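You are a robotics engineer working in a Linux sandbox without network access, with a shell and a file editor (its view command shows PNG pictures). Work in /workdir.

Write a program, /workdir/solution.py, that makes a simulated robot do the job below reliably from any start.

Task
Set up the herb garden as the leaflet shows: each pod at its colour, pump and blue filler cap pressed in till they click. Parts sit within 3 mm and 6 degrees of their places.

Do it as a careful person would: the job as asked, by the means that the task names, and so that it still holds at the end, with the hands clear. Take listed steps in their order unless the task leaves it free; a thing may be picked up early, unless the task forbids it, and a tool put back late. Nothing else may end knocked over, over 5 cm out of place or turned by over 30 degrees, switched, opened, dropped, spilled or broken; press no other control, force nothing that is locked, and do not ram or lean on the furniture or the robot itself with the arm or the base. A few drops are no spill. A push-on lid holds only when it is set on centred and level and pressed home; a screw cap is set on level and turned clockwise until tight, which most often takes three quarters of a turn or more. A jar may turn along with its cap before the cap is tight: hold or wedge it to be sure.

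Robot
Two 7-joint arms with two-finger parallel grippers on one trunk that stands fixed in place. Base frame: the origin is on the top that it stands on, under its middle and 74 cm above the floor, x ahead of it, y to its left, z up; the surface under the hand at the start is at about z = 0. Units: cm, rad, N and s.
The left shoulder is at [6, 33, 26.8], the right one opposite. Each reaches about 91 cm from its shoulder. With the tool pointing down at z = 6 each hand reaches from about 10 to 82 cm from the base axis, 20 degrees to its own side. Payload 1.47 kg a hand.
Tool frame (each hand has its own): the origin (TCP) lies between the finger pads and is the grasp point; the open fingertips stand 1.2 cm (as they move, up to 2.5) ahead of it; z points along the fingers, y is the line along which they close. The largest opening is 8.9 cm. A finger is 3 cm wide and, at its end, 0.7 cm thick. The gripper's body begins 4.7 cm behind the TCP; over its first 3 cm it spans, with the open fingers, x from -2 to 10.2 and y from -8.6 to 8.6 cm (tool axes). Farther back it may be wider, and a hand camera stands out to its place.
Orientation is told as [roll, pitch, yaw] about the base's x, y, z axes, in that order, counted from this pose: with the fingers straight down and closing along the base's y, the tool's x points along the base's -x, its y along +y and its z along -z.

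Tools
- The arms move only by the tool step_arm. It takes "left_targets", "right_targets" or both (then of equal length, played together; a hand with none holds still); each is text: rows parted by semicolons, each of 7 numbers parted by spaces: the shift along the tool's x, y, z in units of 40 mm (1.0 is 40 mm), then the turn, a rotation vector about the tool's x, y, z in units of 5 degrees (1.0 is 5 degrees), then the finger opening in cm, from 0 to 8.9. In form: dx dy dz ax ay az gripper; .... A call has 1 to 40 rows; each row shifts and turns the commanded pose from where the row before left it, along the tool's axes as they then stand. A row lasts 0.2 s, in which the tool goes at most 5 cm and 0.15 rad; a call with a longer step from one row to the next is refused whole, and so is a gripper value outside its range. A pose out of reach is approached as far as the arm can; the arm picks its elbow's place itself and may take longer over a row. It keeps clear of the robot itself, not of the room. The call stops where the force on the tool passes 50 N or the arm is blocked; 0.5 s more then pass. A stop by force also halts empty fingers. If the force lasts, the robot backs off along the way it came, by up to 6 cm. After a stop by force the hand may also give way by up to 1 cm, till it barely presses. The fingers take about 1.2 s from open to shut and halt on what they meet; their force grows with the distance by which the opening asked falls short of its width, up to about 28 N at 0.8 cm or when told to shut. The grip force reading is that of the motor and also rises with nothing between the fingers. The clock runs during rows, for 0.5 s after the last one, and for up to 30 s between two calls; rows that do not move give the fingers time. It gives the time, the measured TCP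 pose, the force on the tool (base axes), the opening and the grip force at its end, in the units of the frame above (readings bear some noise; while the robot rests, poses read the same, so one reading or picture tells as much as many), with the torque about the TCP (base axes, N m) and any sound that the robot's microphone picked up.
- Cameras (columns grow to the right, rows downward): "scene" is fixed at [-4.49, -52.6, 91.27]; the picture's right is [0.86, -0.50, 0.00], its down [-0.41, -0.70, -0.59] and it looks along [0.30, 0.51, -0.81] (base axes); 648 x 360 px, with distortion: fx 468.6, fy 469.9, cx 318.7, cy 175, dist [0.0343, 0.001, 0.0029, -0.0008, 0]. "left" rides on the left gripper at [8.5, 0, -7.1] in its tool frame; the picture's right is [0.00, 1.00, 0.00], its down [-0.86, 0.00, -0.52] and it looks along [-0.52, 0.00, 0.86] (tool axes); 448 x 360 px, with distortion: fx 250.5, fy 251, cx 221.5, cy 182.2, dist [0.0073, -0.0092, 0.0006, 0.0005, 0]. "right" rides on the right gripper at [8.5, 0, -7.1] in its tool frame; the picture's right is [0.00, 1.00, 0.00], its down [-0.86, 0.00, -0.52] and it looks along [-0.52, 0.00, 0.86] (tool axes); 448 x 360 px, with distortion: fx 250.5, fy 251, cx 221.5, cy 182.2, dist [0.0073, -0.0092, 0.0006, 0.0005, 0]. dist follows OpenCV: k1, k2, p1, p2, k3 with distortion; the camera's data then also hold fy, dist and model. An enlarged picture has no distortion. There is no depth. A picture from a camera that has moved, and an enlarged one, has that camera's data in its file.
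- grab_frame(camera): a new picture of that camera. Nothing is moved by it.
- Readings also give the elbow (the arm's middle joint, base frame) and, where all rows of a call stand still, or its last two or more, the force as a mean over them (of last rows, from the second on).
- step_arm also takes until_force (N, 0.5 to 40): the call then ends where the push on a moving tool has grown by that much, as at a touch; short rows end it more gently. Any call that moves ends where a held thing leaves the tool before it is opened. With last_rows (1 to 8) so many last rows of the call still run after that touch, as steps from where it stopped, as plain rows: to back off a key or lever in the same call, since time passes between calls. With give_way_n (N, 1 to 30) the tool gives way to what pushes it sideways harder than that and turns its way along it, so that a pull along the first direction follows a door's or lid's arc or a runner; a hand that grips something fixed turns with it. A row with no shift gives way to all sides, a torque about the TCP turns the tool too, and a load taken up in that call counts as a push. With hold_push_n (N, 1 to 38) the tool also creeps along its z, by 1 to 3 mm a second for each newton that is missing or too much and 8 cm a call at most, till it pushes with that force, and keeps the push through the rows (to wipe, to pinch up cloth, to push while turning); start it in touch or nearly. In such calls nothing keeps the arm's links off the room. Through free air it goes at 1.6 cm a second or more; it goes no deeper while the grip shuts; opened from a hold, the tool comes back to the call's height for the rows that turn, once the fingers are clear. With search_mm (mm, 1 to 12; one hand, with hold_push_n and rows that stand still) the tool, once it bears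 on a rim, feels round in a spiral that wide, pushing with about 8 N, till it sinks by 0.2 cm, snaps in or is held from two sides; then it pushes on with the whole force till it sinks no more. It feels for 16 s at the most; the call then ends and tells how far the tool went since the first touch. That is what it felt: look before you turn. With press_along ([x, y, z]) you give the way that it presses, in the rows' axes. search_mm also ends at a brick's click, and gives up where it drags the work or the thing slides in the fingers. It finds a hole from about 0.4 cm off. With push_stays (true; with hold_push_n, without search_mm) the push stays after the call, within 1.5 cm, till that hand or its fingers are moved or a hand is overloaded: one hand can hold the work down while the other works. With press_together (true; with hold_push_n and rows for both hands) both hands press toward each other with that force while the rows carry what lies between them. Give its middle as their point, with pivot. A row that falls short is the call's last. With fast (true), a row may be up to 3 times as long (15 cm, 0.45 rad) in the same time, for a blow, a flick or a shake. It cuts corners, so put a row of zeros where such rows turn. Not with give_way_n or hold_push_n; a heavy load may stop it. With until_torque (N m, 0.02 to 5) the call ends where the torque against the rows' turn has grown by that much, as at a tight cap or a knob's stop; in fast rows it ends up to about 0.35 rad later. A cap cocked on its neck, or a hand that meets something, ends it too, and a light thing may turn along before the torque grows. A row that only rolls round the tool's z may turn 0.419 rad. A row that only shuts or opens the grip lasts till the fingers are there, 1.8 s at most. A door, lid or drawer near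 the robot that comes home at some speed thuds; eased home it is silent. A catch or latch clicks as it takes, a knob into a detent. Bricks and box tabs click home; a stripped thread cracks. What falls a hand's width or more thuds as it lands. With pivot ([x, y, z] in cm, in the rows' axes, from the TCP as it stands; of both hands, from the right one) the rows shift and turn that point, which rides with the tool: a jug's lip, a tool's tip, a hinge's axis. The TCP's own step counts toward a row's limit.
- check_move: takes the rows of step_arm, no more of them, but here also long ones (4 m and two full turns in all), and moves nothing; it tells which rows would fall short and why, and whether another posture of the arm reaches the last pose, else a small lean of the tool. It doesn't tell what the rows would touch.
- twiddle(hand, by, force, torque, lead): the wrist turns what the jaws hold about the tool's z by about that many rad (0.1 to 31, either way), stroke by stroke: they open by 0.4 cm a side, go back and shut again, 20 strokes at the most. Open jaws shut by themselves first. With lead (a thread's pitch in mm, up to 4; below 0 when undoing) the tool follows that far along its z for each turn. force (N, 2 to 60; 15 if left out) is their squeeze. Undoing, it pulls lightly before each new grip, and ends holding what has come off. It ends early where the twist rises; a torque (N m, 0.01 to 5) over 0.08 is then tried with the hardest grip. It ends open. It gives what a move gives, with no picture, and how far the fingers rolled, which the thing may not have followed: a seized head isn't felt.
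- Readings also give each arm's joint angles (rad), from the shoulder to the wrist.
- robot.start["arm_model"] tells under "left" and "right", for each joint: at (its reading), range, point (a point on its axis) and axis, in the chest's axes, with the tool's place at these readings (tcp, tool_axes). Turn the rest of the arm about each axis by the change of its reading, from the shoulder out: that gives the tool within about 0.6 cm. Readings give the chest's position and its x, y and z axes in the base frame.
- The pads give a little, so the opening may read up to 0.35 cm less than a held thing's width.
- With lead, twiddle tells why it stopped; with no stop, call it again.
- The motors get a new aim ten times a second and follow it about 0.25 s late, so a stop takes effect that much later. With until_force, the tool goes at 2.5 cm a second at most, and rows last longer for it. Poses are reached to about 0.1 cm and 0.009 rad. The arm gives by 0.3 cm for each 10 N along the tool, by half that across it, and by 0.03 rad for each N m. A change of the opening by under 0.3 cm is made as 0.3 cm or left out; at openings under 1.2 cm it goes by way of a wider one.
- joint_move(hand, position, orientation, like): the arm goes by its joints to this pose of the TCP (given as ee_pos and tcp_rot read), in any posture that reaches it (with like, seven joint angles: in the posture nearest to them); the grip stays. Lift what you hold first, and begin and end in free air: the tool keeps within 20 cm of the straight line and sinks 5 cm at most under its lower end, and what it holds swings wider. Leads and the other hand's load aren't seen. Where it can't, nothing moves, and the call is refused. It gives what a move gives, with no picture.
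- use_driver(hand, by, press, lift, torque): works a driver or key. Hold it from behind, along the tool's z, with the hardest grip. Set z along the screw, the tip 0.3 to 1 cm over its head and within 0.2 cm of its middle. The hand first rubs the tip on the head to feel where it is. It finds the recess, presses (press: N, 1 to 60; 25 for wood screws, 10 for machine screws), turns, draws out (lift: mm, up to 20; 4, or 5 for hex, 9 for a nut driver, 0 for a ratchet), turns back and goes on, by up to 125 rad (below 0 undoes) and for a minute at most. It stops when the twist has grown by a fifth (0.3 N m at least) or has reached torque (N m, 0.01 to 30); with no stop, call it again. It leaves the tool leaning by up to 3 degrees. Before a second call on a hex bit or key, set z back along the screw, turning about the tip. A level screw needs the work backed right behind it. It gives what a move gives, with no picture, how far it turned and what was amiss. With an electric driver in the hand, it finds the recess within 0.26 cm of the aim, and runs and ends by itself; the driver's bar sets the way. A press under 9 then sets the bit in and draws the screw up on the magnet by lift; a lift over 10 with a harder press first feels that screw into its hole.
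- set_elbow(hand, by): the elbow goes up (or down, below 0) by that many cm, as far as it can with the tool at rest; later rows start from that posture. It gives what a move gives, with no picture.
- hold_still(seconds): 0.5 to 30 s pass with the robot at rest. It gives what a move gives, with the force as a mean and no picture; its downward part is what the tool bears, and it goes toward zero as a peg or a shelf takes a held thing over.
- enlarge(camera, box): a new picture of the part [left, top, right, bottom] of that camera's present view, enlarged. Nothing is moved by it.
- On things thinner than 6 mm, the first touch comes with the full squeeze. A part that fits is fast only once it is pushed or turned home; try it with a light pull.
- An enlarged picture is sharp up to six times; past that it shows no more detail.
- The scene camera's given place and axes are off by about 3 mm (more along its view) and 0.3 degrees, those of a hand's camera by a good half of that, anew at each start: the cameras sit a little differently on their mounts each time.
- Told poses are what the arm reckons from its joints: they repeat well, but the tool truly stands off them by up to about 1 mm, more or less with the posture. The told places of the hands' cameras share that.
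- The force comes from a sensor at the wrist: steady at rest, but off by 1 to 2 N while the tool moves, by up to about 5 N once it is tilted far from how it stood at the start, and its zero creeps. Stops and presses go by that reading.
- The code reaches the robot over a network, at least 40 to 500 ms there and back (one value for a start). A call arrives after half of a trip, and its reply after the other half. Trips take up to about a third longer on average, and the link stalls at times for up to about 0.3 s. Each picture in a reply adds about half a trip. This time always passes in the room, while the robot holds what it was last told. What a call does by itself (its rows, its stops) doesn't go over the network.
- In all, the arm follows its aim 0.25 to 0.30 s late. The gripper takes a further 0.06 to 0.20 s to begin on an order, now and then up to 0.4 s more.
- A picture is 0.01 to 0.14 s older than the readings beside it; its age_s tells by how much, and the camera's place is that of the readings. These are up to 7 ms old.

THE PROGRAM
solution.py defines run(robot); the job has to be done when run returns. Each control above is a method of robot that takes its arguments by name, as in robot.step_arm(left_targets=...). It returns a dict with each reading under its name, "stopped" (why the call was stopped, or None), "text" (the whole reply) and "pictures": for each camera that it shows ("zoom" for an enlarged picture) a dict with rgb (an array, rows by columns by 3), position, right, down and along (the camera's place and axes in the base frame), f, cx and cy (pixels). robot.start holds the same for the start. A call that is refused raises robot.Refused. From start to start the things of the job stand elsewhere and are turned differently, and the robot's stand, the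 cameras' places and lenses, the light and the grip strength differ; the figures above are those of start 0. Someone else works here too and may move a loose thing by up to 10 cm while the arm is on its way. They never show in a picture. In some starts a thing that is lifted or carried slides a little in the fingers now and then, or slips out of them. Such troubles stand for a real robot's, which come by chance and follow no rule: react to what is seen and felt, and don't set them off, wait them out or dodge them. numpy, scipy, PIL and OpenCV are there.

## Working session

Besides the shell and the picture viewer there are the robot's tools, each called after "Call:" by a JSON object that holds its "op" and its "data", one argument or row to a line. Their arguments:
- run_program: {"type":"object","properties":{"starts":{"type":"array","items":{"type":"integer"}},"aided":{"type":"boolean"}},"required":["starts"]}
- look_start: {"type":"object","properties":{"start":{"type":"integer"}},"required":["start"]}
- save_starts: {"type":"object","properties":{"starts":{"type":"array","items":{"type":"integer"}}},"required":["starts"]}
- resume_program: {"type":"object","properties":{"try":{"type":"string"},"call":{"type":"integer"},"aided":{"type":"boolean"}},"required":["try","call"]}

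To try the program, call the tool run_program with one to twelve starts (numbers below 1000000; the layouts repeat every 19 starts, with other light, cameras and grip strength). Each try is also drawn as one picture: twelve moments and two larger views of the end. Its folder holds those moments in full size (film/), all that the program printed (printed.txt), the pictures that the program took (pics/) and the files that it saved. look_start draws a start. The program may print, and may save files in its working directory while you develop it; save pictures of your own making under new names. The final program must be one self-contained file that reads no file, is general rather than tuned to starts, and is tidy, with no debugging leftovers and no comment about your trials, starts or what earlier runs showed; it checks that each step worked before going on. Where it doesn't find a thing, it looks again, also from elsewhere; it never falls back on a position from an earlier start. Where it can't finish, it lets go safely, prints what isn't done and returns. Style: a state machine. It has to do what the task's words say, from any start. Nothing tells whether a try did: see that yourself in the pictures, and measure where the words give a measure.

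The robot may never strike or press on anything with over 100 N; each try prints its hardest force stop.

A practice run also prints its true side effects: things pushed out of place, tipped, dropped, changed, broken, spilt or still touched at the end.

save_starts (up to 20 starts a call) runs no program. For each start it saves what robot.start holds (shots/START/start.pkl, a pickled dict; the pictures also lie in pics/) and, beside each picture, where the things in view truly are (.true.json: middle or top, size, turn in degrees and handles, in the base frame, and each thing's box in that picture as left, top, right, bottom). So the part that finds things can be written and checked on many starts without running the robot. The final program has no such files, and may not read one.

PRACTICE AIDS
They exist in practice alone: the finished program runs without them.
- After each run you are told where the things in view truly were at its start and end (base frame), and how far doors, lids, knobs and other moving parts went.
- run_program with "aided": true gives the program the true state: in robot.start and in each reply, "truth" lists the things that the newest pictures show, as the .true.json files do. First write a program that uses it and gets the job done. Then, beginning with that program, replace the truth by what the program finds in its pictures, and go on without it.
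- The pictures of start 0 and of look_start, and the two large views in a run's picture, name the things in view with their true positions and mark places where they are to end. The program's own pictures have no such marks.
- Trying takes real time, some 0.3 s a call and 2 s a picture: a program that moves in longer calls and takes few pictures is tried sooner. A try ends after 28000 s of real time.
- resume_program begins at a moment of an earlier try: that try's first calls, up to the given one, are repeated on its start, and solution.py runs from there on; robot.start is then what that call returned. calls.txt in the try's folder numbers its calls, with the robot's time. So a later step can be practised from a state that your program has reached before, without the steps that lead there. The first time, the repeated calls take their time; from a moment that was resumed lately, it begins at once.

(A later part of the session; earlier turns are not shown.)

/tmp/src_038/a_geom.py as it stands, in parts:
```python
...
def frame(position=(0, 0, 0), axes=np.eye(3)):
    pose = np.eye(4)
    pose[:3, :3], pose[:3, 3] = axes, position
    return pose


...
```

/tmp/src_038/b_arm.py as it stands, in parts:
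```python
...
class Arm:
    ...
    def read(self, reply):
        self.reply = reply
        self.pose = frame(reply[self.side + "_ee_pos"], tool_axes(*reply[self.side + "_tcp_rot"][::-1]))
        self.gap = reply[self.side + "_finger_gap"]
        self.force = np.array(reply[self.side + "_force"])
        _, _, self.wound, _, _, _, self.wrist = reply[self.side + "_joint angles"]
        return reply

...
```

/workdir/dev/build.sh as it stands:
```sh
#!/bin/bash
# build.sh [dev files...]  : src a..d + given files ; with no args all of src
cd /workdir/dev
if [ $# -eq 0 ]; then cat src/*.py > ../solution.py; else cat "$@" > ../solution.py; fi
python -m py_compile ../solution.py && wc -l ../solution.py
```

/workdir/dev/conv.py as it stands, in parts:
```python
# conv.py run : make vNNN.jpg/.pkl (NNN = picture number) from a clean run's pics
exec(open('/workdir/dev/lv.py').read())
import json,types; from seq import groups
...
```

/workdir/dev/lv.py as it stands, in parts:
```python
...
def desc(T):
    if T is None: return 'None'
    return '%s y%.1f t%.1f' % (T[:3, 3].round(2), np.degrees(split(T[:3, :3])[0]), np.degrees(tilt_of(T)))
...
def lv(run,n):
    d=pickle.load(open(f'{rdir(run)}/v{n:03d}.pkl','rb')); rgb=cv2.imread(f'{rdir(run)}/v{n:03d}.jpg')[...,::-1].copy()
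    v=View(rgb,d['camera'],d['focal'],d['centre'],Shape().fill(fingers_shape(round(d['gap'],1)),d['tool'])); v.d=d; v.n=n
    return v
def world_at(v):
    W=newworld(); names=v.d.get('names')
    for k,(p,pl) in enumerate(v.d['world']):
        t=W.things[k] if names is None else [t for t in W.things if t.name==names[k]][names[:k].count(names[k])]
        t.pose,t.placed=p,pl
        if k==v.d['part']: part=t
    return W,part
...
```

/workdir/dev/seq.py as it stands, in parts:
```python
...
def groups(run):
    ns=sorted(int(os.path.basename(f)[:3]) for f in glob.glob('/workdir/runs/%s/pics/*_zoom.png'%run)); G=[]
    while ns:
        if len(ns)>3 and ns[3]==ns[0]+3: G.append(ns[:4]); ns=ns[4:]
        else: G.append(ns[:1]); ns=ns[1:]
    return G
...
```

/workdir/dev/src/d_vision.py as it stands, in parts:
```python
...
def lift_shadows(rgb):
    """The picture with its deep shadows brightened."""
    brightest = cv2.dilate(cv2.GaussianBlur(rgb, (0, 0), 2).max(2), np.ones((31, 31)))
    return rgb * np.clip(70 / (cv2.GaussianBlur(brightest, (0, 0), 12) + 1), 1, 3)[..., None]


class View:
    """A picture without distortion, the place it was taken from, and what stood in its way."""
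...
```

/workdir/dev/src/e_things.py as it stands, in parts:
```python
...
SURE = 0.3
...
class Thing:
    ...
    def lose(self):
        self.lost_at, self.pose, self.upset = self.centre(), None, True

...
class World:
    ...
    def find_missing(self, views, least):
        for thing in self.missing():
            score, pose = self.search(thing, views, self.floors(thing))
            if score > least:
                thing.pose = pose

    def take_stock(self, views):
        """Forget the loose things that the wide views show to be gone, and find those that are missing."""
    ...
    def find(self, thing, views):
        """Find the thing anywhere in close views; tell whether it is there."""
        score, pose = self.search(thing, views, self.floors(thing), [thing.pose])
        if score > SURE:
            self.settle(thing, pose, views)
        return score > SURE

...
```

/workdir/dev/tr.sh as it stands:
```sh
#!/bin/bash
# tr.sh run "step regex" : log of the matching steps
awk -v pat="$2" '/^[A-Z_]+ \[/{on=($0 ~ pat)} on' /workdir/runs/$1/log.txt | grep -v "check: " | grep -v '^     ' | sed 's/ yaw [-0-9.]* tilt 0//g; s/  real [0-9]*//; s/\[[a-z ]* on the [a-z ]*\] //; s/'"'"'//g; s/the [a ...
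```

Call:
{"op": "run_program", "data": {
  "starts": [201,204,205,206]
}}

```text
start 201: the program ran to its end; ended at 933 s after 555 calls; force stops 0; side effects: none; picture: runs/039_start201/film.png
truly, at the start (base frame, cm): herb garden tank middle [30.0, -8.5, 3.6], turned -176.0 degrees; garden deck middle [48.9, 33.4, 2.5], turned 30.0 degrees; green basil pod middle [40.9, -21.9, 3.1], turned -89.0 degrees; seeded peat cone middle [33.4, -22.0, 3.1], turned -89.0 degrees; sprouting dome middle [27.3, -20.8, 2.3], turned 57.0 degrees; purple thyme pod middle [41.0, -27.5, 3.1], turned -89.0 degrees; seeded peat cone middle [33.5, -27.6, 3.1], turned -89.0 degrees; sprouting dome middle [26.0, -27.7, 2.3], turned -89.0 degrees; yellow chives pod middle [41.1, -33.1, 3.1], turned -89.0 degrees; seeded peat cone middle [28.3, -33.7, 3.1], turned -45.0 degrees; sprouting dome middle [41.8, -47.0, 2.0], turned -17.0 degrees; red chilli pod middle [41.2, -38.7, 3.1], turned -89.0 degrees; seeded peat cone middle [33.7, -38.8, 3.1], turned -89.0 degrees; sprouting dome middle [21.8, -47.2, 1.9], turned -174.0 degrees; lamp post middle [31.9, 17.6, 8.0], turned -91.0 degrees; grow lamp hood middle [27.4, 25.6, 3.0], turned -91.0 degrees
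truly, at the end (base frame, cm): herb garden tank middle [30.0, -8.5, 3.6], turned -176.0 degrees; garden deck middle [30.0, -7.3, 8.2], turned -176.0 degrees; green basil pod middle [38.6, -5.0, 7.0], turned -87.0 degrees; seeded peat cone middle [27.1, -5.9, 7.6], turned -87.0 degrees; sprouting dome middle [27.0, -5.9, 10.0], turned 89.0 degrees; purple thyme pod middle [32.8, -5.5, 7.0], turned -100.0 degrees; seeded peat cone middle [21.3, -6.3, 7.6], turned -94.0 degrees; sprouting dome middle [21.3, -6.3, 10.0], turned -95.0 degrees; yellow chives pod middle [27.0, -5.9, 7.0], turned -57.0 degrees; sprouting dome middle [32.7, -5.6, 10.0], turned -28.0 degrees; red chilli pod middle [21.2, -6.3, 7.0], turned -57.0 degrees; seeded peat cone middle [38.6, -4.9, 7.6], turned -80.0 degrees; sprouting dome middle [38.6, -5.1, 10.0], turned 173.0 degrees; lamp post middle [30.4, -13.3, 12.0], turned -176.0 degrees; grow lamp hood middle [30.1, -8.7, 18.0], turned -176.0 degrees; blue filler cap middle [21.5, -10.7, 8.1], turned 144.0 degrees
The herb garden is set up.

start 204: the program ran to its end; ended at 809 s after 502 calls; force stops 0; side effects: none; picture: runs/039_start204/film.png
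truly, at the start (base frame, cm): herb garden tank middle [30.6, -0.4, 3.6], turned 142.0 degrees; garden deck middle [45.0, 26.7, 2.8], turned -96.0 degrees; green basil pod middle [39.8, -21.0, 3.1], turned -93.0 degrees; seeded peat cone middle [32.4, -20.5, 3.1], turned -93.0 degrees; sprouting dome middle [21.9, -45.3, 2.0], turned 104.0 degrees; purple thyme pod middle [39.5, -26.6, 3.1], turned -93.0 degrees; seeded peat cone middle [32.0, -26.1, 3.1], turned -93.0 degrees; sprouting dome middle [23.6, -21.0, 2.3], turned 101.0 degrees; yellow chives pod middle [39.2, -32.2, 3.1], turned -93.0 degrees; seeded peat cone middle [31.7, -31.7, 3.1], turned -93.0 degrees; sprouting dome middle [24.2, -31.3, 2.3], turned -93.0 degrees; red chilli pod middle [38.9, -37.7, 3.1], turned -93.0 degrees; seeded peat cone middle [31.4, -37.3, 3.1], turned -93.0 degrees; sprouting dome middle [32.3, -44.1, 2.3], turned 81.0 degrees; lamp post middle [33.8, 19.7, 8.0], turned -96.0 degrees; blue filler cap middle [27.3, -42.0, 1.9], turned -93.0 degrees
truly, at the end (base frame, cm): herb garden tank middle [30.6, -0.4, 3.6], turned 142.0 degrees; garden deck middle [31.3, 0.6, 8.2], turned 142.0 degrees; green basil pod middle [39.1, -3.5, 7.0], turned -100.0 degrees; seeded peat cone middle [34.6, 0.1, 7.6], turned -90.0 degrees; sprouting dome middle [39.1, -3.4, 10.0], turned 92.0 degrees; purple thyme pod middle [34.6, 0.1, 7.0], turned -152.0 degrees; seeded peat cone middle [30.0, 3.6, 7.6], turned -103.0 degrees; sprouting dome middle [29.9, 3.7, 10.0], turned 93.0 degrees; yellow chives pod middle [30.0, 3.6, 7.0], turned -85.0 degrees; seeded peat cone middle [25.4, 7.2, 7.6], turned -102.0 degrees; sprouting dome middle [34.6, 0.2, 10.0], turned -108.0 degrees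; red chilli pod middle [25.3, 7.2, 7.0], turned -68.0 degrees; seeded peat cone middle [39.2, -3.5, 7.6], turned -100.0 degrees; sprouting dome middle [25.4, 7.1, 10.0], turned 74.0 degrees; lamp post middle [27.6, -4.2, 12.0], turned -38.0 degrees; grow lamp hood middle [30.4, -0.6, 18.0], turned 142.0 degrees
The herb garden is set up.

start 205: the program ran to its end; ended at 763 s after 460 calls; force stops 0; side effects: none; picture: runs/039_start205/film.png
truly, at the start (base frame, cm): herb garden tank middle [27.8, 6.2, 3.6], turned 168.0 degrees; garden deck middle [39.3, 32.2, 2.8], turned -84.0 degrees; green basil pod middle [37.8, -17.4, 3.1], turned -89.0 degrees; seeded peat cone middle [27.7, -18.3, 3.1], turned -175.0 degrees; sprouting dome middle [18.2, -14.5, 1.9], turned -21.0 degrees; purple thyme pod middle [37.9, -23.0, 3.1], turned -89.0 degrees; seeded peat cone middle [30.4, -23.1, 3.1], turned -89.0 degrees; yellow chives pod middle [38.0, -28.6, 3.1], turned -89.0 degrees; seeded peat cone middle [33.1, -27.5, 3.1], turned -48.0 degrees; red chilli pod middle [38.1, -34.2, 3.1], turned -89.0 degrees; seeded peat cone middle [30.6, -34.3, 3.1], turned -89.0 degrees; sprouting dome middle [39.6, -42.2, 2.1], turned 11.0 degrees; lamp post middle [29.8, 23.1, 8.0], turned -84.0 degrees; grow lamp hood middle [24.3, 30.6, 3.0], turned -84.0 degrees; garden pump middle [28.0, 39.0, 3.4], turned -84.0 degrees; herb garden leaflet middle [58.3, 4.5, 13.3], turned -91.0 degrees
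truly, at the end (base frame, cm): herb garden tank middle [27.7, 6.3, 3.6], turned 168.0 degrees; garden deck middle [28.1, 7.5, 8.2], turned 168.0 degrees; green basil pod middle [36.9, 7.2, 7.0], turned -87.0 degrees; seeded peat cone middle [20.0, 10.9, 7.6], turned -156.0 degrees; sprouting dome middle [31.4, 8.4, 10.0], turned 39.0 degrees; purple thyme pod middle [31.3, 8.4, 7.0], turned -122.0 degrees; seeded peat cone middle [25.6, 9.7, 7.6], turned -84.0 degrees; sprouting dome middle [19.9, 10.9, 10.0], turned 112.0 degrees; yellow chives pod middle [25.7, 9.7, 7.0], turned -84.0 degrees; sprouting dome middle [25.6, 9.7, 10.0], turned -175.0 degrees; red chilli pod middle [19.9, 10.8, 7.0], turned -38.0 degrees; seeded peat cone middle [36.9, 7.1, 7.6], turned -90.0 degrees; sprouting dome middle [37.0, 7.3, 10.0], turned 55.0 degrees; lamp post middle [26.8, 1.6, 12.0], turned -12.0 degrees; grow lamp hood middle [27.7, 6.1, 18.0], turned 168.0 degrees; blue filler cap middle [19.0, 6.7, 8.1], turned 19.0 degrees
The herb garden is set up.

start 206: the program ran to its end; ended at 974 s after 497 calls; force stops 0; side effects: none; picture: runs/039_start206/film.png
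truly, at the start (base frame, cm): herb garden tank middle [37.7, 6.8, 3.6], turned 76.0 degrees; garden deck middle [46.6, 40.9, 2.6], turned 160.0 degrees; green basil pod middle [38.2, -12.7, 3.1], turned -90.0 degrees; seeded peat cone middle [30.7, -12.7, 3.1], turned -90.0 degrees; sprouting dome middle [20.3, -8.9, 2.0], turned -38.0 degrees; purple thyme pod middle [38.2, -18.3, 3.1], turned -90.0 degrees; seeded peat cone middle [28.3, -17.8, 3.1], turned -2.0 degrees; sprouting dome middle [23.2, -18.2, 2.3], turned -90.0 degrees; yellow chives pod middle [38.2, -23.9, 3.1], turned -90.0 degrees; seeded peat cone middle [26.1, -13.4, 3.1], turned -176.0 degrees; red chilli pod middle [38.2, -29.5, 3.1], turned -90.0 degrees; seeded peat cone middle [30.7, -29.5, 3.1], turned -90.0 degrees; sprouting dome middle [24.8, -28.2, 2.3], turned 130.0 degrees; lamp post middle [29.9, 27.8, 8.0], turned -90.0 degrees; grow lamp hood middle [25.3, 35.9, 3.0], turned -90.0 degrees; garden pump middle [27.8, 50.9, 1.9], turned -137.0 degrees
truly, at the end (base frame, cm): herb garden tank middle [37.7, 6.8, 3.6], turned 76.0 degrees; garden deck middle [38.8, 6.6, 8.2], turned 76.0 degrees; green basil pod middle [38.3, -2.2, 7.0], turned -88.0 degrees; seeded peat cone middle [42.5, 14.5, 7.6], turned -91.0 degrees; sprouting dome middle [41.1, 9.0, 10.0], turned -110.0 degrees; purple thyme pod middle [39.7, 3.4, 7.0], turned -89.0 degrees; seeded peat cone middle [38.3, -2.2, 7.6], turned -2.0 degrees; sprouting dome middle [42.4, 14.6, 10.0], turned -92.0 degrees; yellow chives pod middle [41.1, 9.0, 7.0], turned -121.0 degrees; seeded peat cone middle [39.7, 3.3, 7.6], turned 174.0 degrees; sprouting dome middle [38.3, -2.2, 10.0], turned -103.0 degrees; red chilli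 pod middle [42.5, 14.6, 7.0], turned -89.0 degrees; seeded peat cone middle [41.1, 9.1, 7.6], turned -87.0 degrees; sprouting dome middle [39.6, 3.5, 10.0], turned 108.0 degrees; lamp post middle [33.1, 8.0, 12.0], turned -104.0 degrees; grow lamp hood middle [37.5, 6.9, 18.0], turned 76.0 degrees
The herb garden is set up.
```

```bash
cd /workdir/dev; ./tr.sh 039_start201 "pump on" | sed -n '/^INSPECT/,$p' | grep -E "^INSPECT|search|part \[|confirm|in hand|grip to" | cut -c1-110; grep -c "click\|snap" ../runs/039*/log.txt; grep "leant\|TROUBLE" ../runs/039*/log.txt
cat > /tmp/p7.py <<'E'
exec(open('/workdir/dev/lv.py').read())
def lit(v):
    w=View(np.clip(lift_shadows(v.rgb.astype(np.float32))+.01,0,255).astype(np.uint8),v.camera,v.focal,v.centre,v.hand); w.d=v.d; return w
run='038_start201'
for n in (86,97):
    v=lv(run,90); W,p=world_at(v); p.pose=None; p.upset=True; W.find_missing([v],SURE); a=p.pose
    print(n,W.find(p,[lit(lv(run,n))]),desc(a),desc(p.pose))
run='038_start204'; v=lv(run,102); W,p=world_at(v); p.pose=frame([38,52,3]); p.lose(); W.take_stock([v]); print(desc(p.pose))
E
OMP_NUM_THREADS=1 python /tmp/p7.py
```

```text
INSPECT left call 47
 search v7 pump 0.75
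 search v8 pump 0.71
 part [28.41 37.88 2.59] y-154.6 t108.4 
 confirm v9 pump True merit 0.38 [-0.01 -0.04 0.1 ] [ 0.3 -0.3 -0.4] 
 part [28.4 37.84 2.69] y-155.5 t108.2 
 grip to_seat False pitch 45 lean 63 twist -2.29 open 5.6 [-0.7 -0. 2.15] w 4.0 cost 1.5
 in hand v10 True merit 0.41 [-0.13 0.01 0.18] [-0.3 1.4 -0.2]
INSPECT left call 66
 search v11 pump 0.36
 search v12 pump 0.55
 part [13.11 -0.4 1.19] y153.9 t89.7 
 confirm v13 pump True merit 0.38 [-0.06 -0.12 0.06] [-1.7 2. 1.2] 
 part [13.05 -0.52 1.25] y156.1 t92.1 
 grip to_seat False pitch 30 lean 62 twist -1.45 open 5.6 [-0.7 0. 1.85] w 4.0 cost 0.8
 in hand v14 True merit 0.19 [-0.04 0.01 0.05] [-0.1 -2.3 0.2]
INSPECT left call 85
 search v15 pump 1.07
 part [30.25 4.04 0.23] y123.6 t0.0 
 confirm v16 pump True merit 0.48 [-0.03 0.04 -0.21] [ 0. 0. -0.4] 
 part [30.22 4.08 0.02] y123.2 t0.0 
 grip to_seat True pitch 0 lean 0 twist -1.69 open 5.6 [0. 0. 1.85] w 4.0 cost 0.0
 in hand v18 True merit 0.44 [ 0.01 -0. -0.06] [ 0. -0.4 -0.3]
 in hand v19 True merit 0.40 [-0.02 -0. 0.01] [ 0. -0. -0.]
../runs/039_start201/log.txt:2
../runs/039_start204/log.txt:2
../runs/039_start205/log.txt:2
../runs/039_start206/log.txt:2
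86 True [13.08 -0.55  1.39] y156.6 t92.3 [13.04 -0.66  1.84] y149.3 t93.9
97 True [13.08 -0.55  1.39] y156.6 t92.3 [12.81 -0.6   1.69] y153.5 t94.7
[38.19 51.97  0.75] y82.5 t3.0
```

```bash
cd /workdir/dev; ./build.sh; cp ../solution.py final_candidate.py; md5sum ../solution.py; grep -c "DEV ONLY" ../solution.py
```

```text
1922 ../solution.py
fc2069ee618b2c0d07dbbd4fb7838325  ../solution.py
0
```

Call:
{"op": "run_program", "data": {
  "starts": [207,208,209,210]
}}

```text
start 207: the program ran to its end; ended at 843 s after 495 calls; force stops 0; side effects: none; picture: runs/040_start207/film.png
truly, at the start (base frame, cm): herb garden tank middle [40.2, 11.7, 3.6], turned -69.0 degrees; garden deck middle [42.4, 40.6, 2.8], turned -89.0 degrees; green basil pod middle [41.6, -7.9, 3.1], turned -89.0 degrees; seeded peat cone middle [37.0, -8.8, 3.1], turned 87.0 degrees; sprouting dome middle [29.1, -6.0, 2.3], turned -83.0 degrees; purple thyme pod middle [41.7, -13.5, 3.1], turned -89.0 degrees; seeded peat cone middle [34.2, -13.7, 3.1], turned -89.0 degrees; sprouting dome middle [26.7, -13.9, 2.3], turned -89.0 degrees; yellow chives pod middle [41.8, -19.1, 3.1], turned -89.0 degrees; seeded peat cone middle [36.6, -17.9, 3.1], turned 98.0 degrees; sprouting dome middle [26.0, -22.2, 2.3], turned -92.0 degrees; red chilli pod middle [42.0, -24.7, 3.1], turned -89.0 degrees; seeded peat cone middle [34.5, -24.9, 3.1], turned -89.0 degrees; sprouting dome middle [42.7, -31.7, 2.3], turned 133.0 degrees; lamp post middle [32.1, 32.4, 8.0], turned -89.0 degrees; grow lamp hood middle [27.3, 40.3, 3.0], turned -89.0 degrees
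truly, at the end (base frame, cm): herb garden tank middle [40.2, 11.7, 3.6], turned -69.0 degrees; garden deck middle [39.1, 11.3, 8.2], turned -69.0 degrees; green basil pod middle [34.5, 18.9, 7.0], turned -81.0 degrees; seeded peat cone middle [36.5, 13.4, 7.6], turned 92.0 degrees; sprouting dome middle [36.6, 13.5, 10.0], turned -75.0 degrees; purple thyme pod middle [36.5, 13.4, 7.0], turned -51.0 degrees; seeded peat cone middle [40.8, 2.7, 7.6], turned -81.0 degrees; sprouting dome middle [38.6, 8.1, 10.0], turned -85.0 degrees; yellow chives pod middle [38.7, 8.0, 7.0], turned -99.0 degrees; seeded peat cone middle [34.4, 18.9, 7.6], turned -98.0 degrees; sprouting dome middle [34.5, 18.9, 10.0], turned 140.0 degrees; lamp post middle [44.6, 13.5, 12.0], turned -69.0 degrees; grow lamp hood middle [40.3, 11.8, 18.0], turned -69.0 degrees; garden pump middle [40.7, 12.0, 3.3], turned -69.0 degrees; blue filler cap middle [44.8, 4.2, 8.1], turned -71.0 degrees; garden lamp board middle [34.4, 40.4, 1.4], turned -89.0 degrees
The herb garden is set up.

start 208: the program ran to its end; ended at 974 s after 489 calls; force stops 0; side effects: none; picture: runs/040_start208/film.png
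truly, at the start (base frame, cm): herb garden tank middle [27.7, -0.8, 3.6], turned 77.0 degrees; garden deck middle [40.7, 29.5, 2.8], turned -86.0 degrees; green basil pod middle [39.5, -19.3, 3.1], turned -88.0 degrees; seeded peat cone middle [32.0, -19.6, 3.1], turned -88.0 degrees; sprouting dome middle [19.5, -19.3, 2.0], turned 122.0 degrees; purple thyme pod middle [39.7, -24.9, 3.1], turned -88.0 degrees; seeded peat cone middle [32.2, -25.2, 3.1], turned -88.0 degrees; sprouting dome middle [21.2, -44.0, 1.9], turned -94.0 degrees; yellow chives pod middle [39.9, -30.5, 3.1], turned -88.0 degrees; seeded peat cone middle [32.4, -30.8, 3.1], turned -88.0 degrees; sprouting dome middle [21.6, -28.4, 2.3], turned 15.0 degrees; red chilli pod middle [40.0, -36.1, 3.1], turned -88.0 degrees; seeded peat cone middle [30.0, -35.5, 3.1], turned 144.0 degrees; sprouting dome middle [25.0, -36.6, 2.3], turned -88.0 degrees; lamp post middle [30.7, 20.8, 8.0], turned -86.0 degrees; grow lamp hood middle [25.6, 28.5, 3.0], turned -86.0 degrees
truly, at the end (base frame, cm): herb garden tank middle [27.5, -0.8, 3.6], turned 77.0 degrees; garden deck middle [28.7, -1.0, 8.2], turned 77.0 degrees; green basil pod middle [28.3, -9.8, 7.0], turned -85.0 degrees; seeded peat cone middle [31.1, 1.5, 7.6], turned -69.0 degrees; sprouting dome middle [31.0, 1.5, 10.0], turned 110.0 degrees; purple thyme pod middle [29.7, -4.2, 7.0], turned -85.0 degrees; seeded peat cone middle [29.6, -4.1, 7.6], turned -98.0 degrees; sprouting dome middle [28.3, -9.7, 10.0], turned -52.0 degrees; yellow chives pod middle [31.0, 1.5, 7.0], turned -117.0 degrees; seeded peat cone middle [32.3, 7.2, 7.6], turned -94.0 degrees; sprouting dome middle [32.3, 7.2, 10.0], turned 27.0 degrees; red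 chilli pod middle [32.3, 7.2, 7.0], turned -85.0 degrees; seeded peat cone middle [28.3, -9.7, 7.6], turned 141.0 degrees; sprouting dome middle [29.7, -4.2, 10.0], turned -86.0 degrees; lamp post middle [22.8, 0.3, 12.0], turned -103.0 degrees; grow lamp hood middle [27.3, -0.7, 18.0], turned 77.0 degrees
The herb garden is set up.

start 209: the program ran to its end; ended at 945 s after 555 calls; force stops 0; side effects: none; picture: runs/040_start209/film.png
truly, at the start (base frame, cm): herb garden tank middle [25.1, 4.2, 3.6], turned 179.0 degrees; garden deck middle [39.5, 34.4, 2.8], turned -93.0 degrees; green basil pod middle [34.6, -13.9, 3.1], turned -93.0 degrees; seeded peat cone middle [24.6, -13.7, 3.1], turned 148.0 degrees; sprouting dome middle [14.6, -10.9, 2.0], turned -147.0 degrees; purple thyme pod middle [34.3, -19.5, 3.1], turned -93.0 degrees; seeded peat cone middle [24.3, -19.2, 3.1], turned -101.0 degrees; yellow chives pod middle [34.0, -25.1, 3.1], turned -93.0 degrees; seeded peat cone middle [29.2, -19.2, 3.1], turned 42.0 degrees; sprouting dome middle [19.0, -24.2, 2.3], turned -93.0 degrees; red chilli pod middle [33.7, -30.7, 3.1], turned -93.0 degrees; seeded peat cone middle [26.2, -30.2, 3.1], turned -93.0 degrees; lamp post middle [28.6, 27.0, 8.0], turned -93.0 degrees; grow lamp hood middle [24.4, 35.3, 3.0], turned -93.0 degrees; garden pump middle [29.5, 43.0, 3.4], turned -93.0 degrees; blue filler cap middle [26.2, -34.5, 1.8], turned 69.0 degrees
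truly, at the end (base frame, cm): herb garden tank middle [25.0, 4.2, 3.6], turned 179.0 degrees; garden deck middle [25.0, 5.3, 8.2], turned 179.0 degrees; green basil pod middle [33.8, 6.7, 7.0], turned -95.0 degrees; seeded peat cone middle [16.4, 7.1, 7.6], turned 154.0 degrees; sprouting dome middle [33.9, 6.7, 10.0], turned -146.0 degrees; purple thyme pod middle [28.0, 6.8, 7.0], turned -96.0 degrees; seeded peat cone middle [33.7, 6.7, 7.6], turned -100.0 degrees; sprouting dome middle [16.4, 7.2, 10.0], turned 124.0 degrees; yellow chives pod middle [22.2, 6.9, 7.0], turned -62.0 degrees; seeded peat cone middle [28.1, 6.8, 7.6], turned 143.0 degrees; sprouting dome middle [22.3, 6.9, 10.0], turned -163.0 degrees; red chilli pod middle [16.4, 7.1, 7.0], turned -121.0 degrees; seeded peat cone middle [22.2, 6.9, 7.6], turned -94.0 degrees; sprouting dome middle [28.1, 6.9, 10.0], turned -131.0 degrees; lamp post middle [25.0, -0.6, 12.0], turned 179.0 degrees; grow lamp hood middle [25.1, 4.0, 18.0], turned 179.0 degrees
cone on the purple pod: the fingers missed the cone
cone on the purple pod: it is not where it was
The herb garden is set up.

start 210: the program ran to its end; ended at 742 s after 456 calls; force stops 0; side effects: none; picture: runs/040_start210/film.png
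truly, at the start (base frame, cm): herb garden tank middle [25.8, 15.7, 3.6], turned 34.0 degrees; garden deck middle [37.6, 46.4, 2.8], turned -85.0 degrees; green basil pod middle [39.7, -2.1, 3.1], turned -85.0 degrees; seeded peat cone middle [32.2, -2.7, 3.1], turned -85.0 degrees; sprouting dome middle [26.5, -1.0, 2.3], turned -176.0 degrees; purple thyme pod middle [40.1, -7.7, 3.1], turned -85.0 degrees; seeded peat cone middle [32.7, -8.3, 3.1], turned -85.0 degrees; sprouting dome middle [42.8, -25.1, 2.3], turned 7.0 degrees; yellow chives pod middle [40.6, -13.2, 3.1], turned -85.0 degrees; seeded peat cone middle [27.3, -13.8, 3.1], turned -129.0 degrees; sprouting dome middle [20.7, -12.6, 2.1], turned 120.0 degrees; red chilli pod middle [41.1, -18.8, 3.1], turned -85.0 degrees; seeded peat cone middle [33.6, -19.5, 3.1], turned -85.0 degrees; sprouting dome middle [26.1, -20.1, 2.3], turned -85.0 degrees; lamp post middle [27.8, 37.6, 8.0], turned -85.0 degrees; grow lamp hood middle [22.6, 45.1, 3.0], turned -85.0 degrees
truly, at the end (base frame, cm): herb garden tank middle [25.8, 15.7, 3.6], turned 34.0 degrees; garden deck middle [26.6, 14.7, 8.2], turned 34.0 degrees; green basil pod middle [20.3, 8.6, 7.0], turned -80.0 degrees; seeded peat cone middle [34.8, 18.2, 7.6], turned -77.0 degrees; sprouting dome middle [29.9, 15.0, 10.0], turned -170.0 degrees; purple thyme pod middle [25.0, 11.8, 7.0], turned -95.0 degrees; sprouting dome middle [25.1, 11.8, 10.0], turned -2.0 degrees; yellow chives pod middle [29.9, 15.1, 7.0], turned -24.0 degrees; seeded peat cone middle [20.2, 8.7, 7.6], turned -127.0 degrees; sprouting dome middle [20.2, 8.6, 10.0], turned 126.0 degrees; red chilli pod middle [34.8, 18.2, 7.0], turned -81.0 degrees; seeded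 peat cone middle [25.1, 11.8, 7.6], turned -87.0 degrees; sprouting dome middle [34.8, 18.3, 10.0], turned -67.0 degrees; lamp post middle [23.2, 19.7, 12.0], turned -146.0 degrees; grow lamp hood middle [25.7, 15.8, 18.0], turned 34.0 degrees; garden pump middle [25.5, 16.2, 3.3], turned -146.0 degrees
The herb garden is set up.
```

Call:
{"op": "run_program", "data": {
  "starts": [211,212,213,214]
}}

```text
start 211: the program ran to its end; ended at 1126 s after 737 calls; force stops 0; side effects: none; picture: runs/041_start211/film.png
truly, at the start (base frame, cm): herb garden tank middle [27.5, 6.2, 3.6], turned -172.0 degrees; garden deck middle [46.9, 34.6, 2.7], turned -20.0 degrees; green basil pod middle [35.9, -16.7, 3.1], turned -93.0 degrees; seeded peat cone middle [28.4, -16.2, 3.1], turned -93.0 degrees; sprouting dome middle [18.6, -15.2, 2.3], turned -113.0 degrees; purple thyme pod middle [35.6, -22.3, 3.1], turned -93.0 degrees; seeded peat cone middle [30.7, -20.5, 3.1], turned 18.0 degrees; sprouting dome middle [34.9, -40.2, 2.3], turned -81.0 degrees; yellow chives pod middle [35.3, -27.8, 3.1], turned -93.0 degrees; seeded peat cone middle [25.5, -28.2, 3.1], turned -36.0 degrees; sprouting dome middle [14.7, -39.9, 1.9], turned -41.0 degrees; red chilli pod middle [35.0, -33.4, 3.1], turned -93.0 degrees; seeded peat cone middle [27.5, -33.0, 3.1], turned -93.0 degrees; sprouting dome middle [20.5, -26.5, 2.3], turned -20.0 degrees; lamp post middle [30.3, 23.5, 8.0], turned -97.0 degrees; grow lamp hood middle [26.6, 32.0, 3.0], turned -97.0 degrees
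truly, at the end (base frame, cm): herb garden tank middle [27.5, 6.2, 3.6], turned -172.0 degrees; garden deck middle [27.4, 7.4, 8.2], turned -172.0 degrees; green basil pod middle [35.8, 10.1, 7.0], turned -82.0 degrees; seeded peat cone middle [24.4, 8.7, 7.6], turned -84.0 degrees; sprouting dome middle [24.3, 8.6, 10.0], turned -122.0 degrees; purple thyme pod middle [30.1, 9.4, 7.0], turned -154.0 degrees; seeded peat cone middle [18.7, 7.7, 7.6], turned 23.0 degrees; sprouting dome middle [35.9, 10.2, 10.0], turned -93.0 degrees; yellow chives pod middle [24.4, 8.6, 7.0], turned -50.0 degrees; seeded peat cone middle [35.9, 10.1, 7.6], turned 2.0 degrees; sprouting dome middle [30.1, 9.4, 10.0], turned -46.0 degrees; red chilli pod middle [18.6, 7.7, 7.0], turned -113.0 degrees; sprouting dome middle [18.6, 7.7, 10.0], turned -27.0 degrees; lamp post middle [28.2, 1.4, 12.0], turned -172.0 degrees; grow lamp hood middle [27.6, 6.0, 18.0], turned -172.0 degrees; blue filler cap middle [19.2, 3.4, 8.1], turned 92.0 degrees
pump on the tank: the pump slipped out of the fingers
pump on the tank: it is not where it was
pump on the tank: the left hand did not get through (stopped in row 8 (left hand): the force on the tool changed by as much as was asked; the commanded pose now lies on the row's line, as far along as the tool got)
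pump on the tank: the left hand did not get through (stopped in row 9 (left hand): the force on the tool changed by as much as was asked; the commanded pose now lies on the row's line, as far along as the tool got)
pump on the tank: the left hand did not get through (stopped in row 9 (left hand): the force on the tool changed by as much as was asked; the commanded pose now lies on the row's line, as far along as the tool got)
dome on the purple pod: the right hand did not get through (stopped in row 35 (right hand): the arm was blocked (arm near the robot's body); the commanded pose is now the measured one)
The herb garden is set up.

start 212: the program ran to its end; ended at 1418 s after 763 calls; force stops 0; side effects: none; picture: runs/041_start212/film.png
truly, at the start (base frame, cm): herb garden tank middle [32.9, 4.0, 3.6], turned -150.0 degrees; garden deck middle [48.0, 39.6, 2.6], turned 3.0 degrees; green basil pod middle [40.8, -14.7, 3.1], turned -88.0 degrees; seeded peat cone middle [33.3, -14.9, 3.1], turned -88.0 degrees; sprouting dome middle [20.5, -13.0, 1.9], turned -52.0 degrees; purple thyme pod middle [40.9, -20.3, 3.1], turned -88.0 degrees; seeded peat cone middle [30.7, -20.4, 3.1], turned 113.0 degrees; sprouting dome middle [27.2, -14.1, 2.3], turned -17.0 degrees; yellow chives pod middle [41.1, -25.9, 3.1], turned -88.0 degrees; seeded peat cone middle [33.6, -26.1, 3.1], turned -88.0 degrees; sprouting dome middle [27.6, -31.5, 2.3], turned -111.0 degrees; red chilli pod middle [41.2, -31.5, 3.1], turned -88.0 degrees; seeded peat cone middle [33.7, -31.7, 3.1], turned -88.0 degrees; sprouting dome middle [35.9, -40.2, 2.0], turned 114.0 degrees; lamp post middle [32.5, 26.1, 8.0], turned -86.0 degrees; grow lamp hood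 middle [27.4, 33.8, 3.0], turned -86.0 degrees
truly, at the end (base frame, cm): herb garden tank middle [32.9, 4.0, 3.6], turned -150.0 degrees; garden deck middle [32.4, 5.0, 8.2], turned -150.0 degrees; green basil pod middle [39.1, 10.8, 7.0], turned -88.0 degrees; seeded peat cone middle [29.1, 4.9, 7.6], turned -102.0 degrees; sprouting dome middle [29.2, 5.0, 10.0], turned -47.0 degrees; purple thyme pod middle [34.1, 7.9, 7.0], turned -89.0 degrees; sprouting dome middle [34.1, 7.9, 10.0], turned 29.0 degrees; yellow chives pod middle [29.1, 5.0, 7.0], turned -43.0 degrees; seeded peat cone middle [24.1, 2.1, 7.6], turned -87.0 degrees; sprouting dome middle [24.1, 2.0, 10.0], turned -112.0 degrees; red chilli pod middle [24.0, 2.1, 7.0], turned -87.0 degrees; seeded peat cone middle [39.1, 10.9, 7.6], turned -85.0 degrees; sprouting dome middle [39.0, 10.8, 10.0], turned -171.0 degrees; lamp post middle [35.4, -0.1, 12.0], turned -150.0 degrees; grow lamp hood middle [33.1, 3.9, 18.0], turned -150.0 degrees; blue filler cap middle [26.2, -1.7, 8.1], turned -75.0 degrees
pump on the tank: the pump slipped out of the fingers
post on the tank: the post slipped out of the fingers
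The herb garden is set up.

start 213: the program ran to its end; ended at 817 s after 495 calls; force stops 0; side effects: none; picture: runs/041_start213/film.png
truly, at the start (base frame, cm): herb garden tank middle [34.6, 1.6, 3.6], turned -91.0 degrees; garden deck middle [38.0, 31.3, 2.8], turned -91.0 degrees; green basil pod middle [37.5, -16.3, 3.1], turned -88.0 degrees; seeded peat cone middle [31.1, -19.2, 3.1], turned 30.0 degrees; sprouting dome middle [17.6, -14.1, 1.9], turned 176.0 degrees; purple thyme pod middle [37.6, -21.9, 3.1], turned -88.0 degrees; seeded peat cone middle [28.4, -23.8, 3.1], turned -170.0 degrees; sprouting dome middle [17.3, -24.7, 1.9], turned 75.0 degrees; yellow chives pod middle [37.8, -27.5, 3.1], turned -88.0 degrees; seeded peat cone middle [30.3, -27.8, 3.1], turned -88.0 degrees; sprouting dome middle [31.8, -38.6, 2.3], turned 176.0 degrees; red chilli pod middle [38.0, -33.1, 3.1], turned -88.0 degrees; seeded peat cone middle [30.5, -33.3, 3.1], turned -88.0 degrees; sprouting dome middle [19.6, -40.7, 2.0], turned 29.0 degrees; lamp post middle [27.4, 23.5, 8.0], turned -91.0 degrees; grow lamp hood middle [22.9, 31.6, 3.0], turned -91.0 degrees
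truly, at the end (base frame, cm): herb garden tank middle [34.6, 1.6, 3.6], turned -91.0 degrees; garden deck middle [33.4, 1.6, 8.2], turned -91.0 degrees; green basil pod middle [32.0, 10.4, 7.0], turned -87.0 degrees; seeded peat cone middle [31.7, -6.9, 7.6], turned 26.0 degrees; sprouting dome middle [32.0, 10.4, 10.0], turned 156.0 degrees; purple thyme pod middle [31.9, 4.6, 7.0], turned -86.0 degrees; seeded peat cone middle [32.0, 10.4, 7.6], turned -169.0 degrees; sprouting dome middle [31.6, -6.9, 10.0], turned 17.0 degrees; yellow chives pod middle [31.7, -1.1, 7.0], turned -101.0 degrees; sprouting dome middle [31.7, -1.1, 10.0], turned -106.0 degrees; red chilli pod middle [31.7, -7.0, 7.0], turned -89.0 degrees; seeded peat cone middle [32.0, 4.7, 7.6], turned -92.0 degrees; sprouting dome middle [31.9, 4.5, 10.0], turned 1.0 degrees; lamp post middle [39.5, 1.5, 12.0], turned -91.0 degrees; grow lamp hood middle [34.9, 1.6, 18.0], turned -91.0 degrees; blue filler cap middle [36.0, -7.1, 8.1], turned -56.0 degrees
The herb garden is set up.

start 214: the program ran to its end; ended at 720 s after 457 calls; force stops 0; side effects: none; picture: runs/041_start214/film.png
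truly, at the start (base frame, cm): herb garden tank middle [39.2, -3.3, 3.6], turned -97.0 degrees; garden deck middle [44.3, 26.1, 2.8], turned -93.0 degrees; green basil pod middle [39.4, -22.2, 3.1], turned -93.0 degrees; seeded peat cone middle [34.8, -21.3, 3.1], turned -175.0 degrees; sprouting dome middle [24.3, -16.7, 1.9], turned 162.0 degrees; purple thyme pod middle [39.0, -27.8, 3.1], turned -93.0 degrees; seeded peat cone middle [32.9, -29.9, 3.1], turned 156.0 degrees; sprouting dome middle [24.1, -26.9, 2.3], turned -93.0 degrees; yellow chives pod middle [38.7, -33.4, 3.1], turned -93.0 degrees; seeded peat cone middle [33.2, -34.3, 3.1], turned 177.0 degrees; sprouting dome middle [24.0, -37.2, 2.3], turned -171.0 degrees; red chilli pod middle [38.4, -38.9, 3.1], turned -93.0 degrees; seeded peat cone middle [30.9, -38.5, 3.1], turned -93.0 degrees; sprouting dome middle [42.3, -46.3, 1.9], turned 96.0 degrees; lamp post middle [33.3, 18.8, 8.0], turned -93.0 degrees; grow lamp hood middle [29.2, 27.0, 3.0], turned -93.0 degrees
truly, at the end (base frame, cm): herb garden tank middle [39.2, -3.3, 3.6], turned -97.0 degrees; garden deck middle [38.1, -3.1, 8.2], turned -97.0 degrees; green basil pod middle [37.6, 5.7, 7.0], turned -83.0 degrees; seeded peat cone middle [35.4, -11.5, 7.6], turned -176.0 degrees; sprouting dome middle [36.2, -5.8, 10.0], turned 142.0 degrees; purple thyme pod middle [36.9, 0.0, 7.0], turned -83.0 degrees; seeded peat cone middle [36.2, -5.8, 7.6], turned 148.0 degrees; sprouting dome middle [36.8, 0.0, 10.0], turned -101.0 degrees; yellow chives pod middle [36.2, -5.8, 7.0], turned -97.0 degrees; sprouting dome middle [35.5, -11.6, 10.0], turned -178.0 degrees; red chilli pod middle [35.5, -11.5, 7.0], turned -97.0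 degrees; sprouting dome middle [37.5, 5.6, 10.0], turned 95.0 degrees; lamp post middle [44.0, -3.9, 12.0], turned -97.0 degrees; grow lamp hood middle [39.4, -3.3, 18.0], turned -97.0 degrees; garden pump middle [39.8, -3.3, 3.3], turned -97.0 degrees; blue filler cap middle [39.7, -12.1, 8.1], turned -163.0 degrees
The herb garden is set up.
```

```bash
cd /workdir/dev; python - <<'E'
from seq import *
import subprocess
rows=[]
for run in ('038_start202','040_start209'):
    G=groups(run); k=max(i for i,g in enumerate(G) if len(g)==4)
    subprocess.run(['python','seq.py',run,str(G[k-3][0]),str(G[k+2][0]),'6']); rows.append(cv2.imread('/tmp/a.png'))
cv2.imwrite('/tmp/a.png',np.vstack(rows))
E
```

```text
(no output)
```

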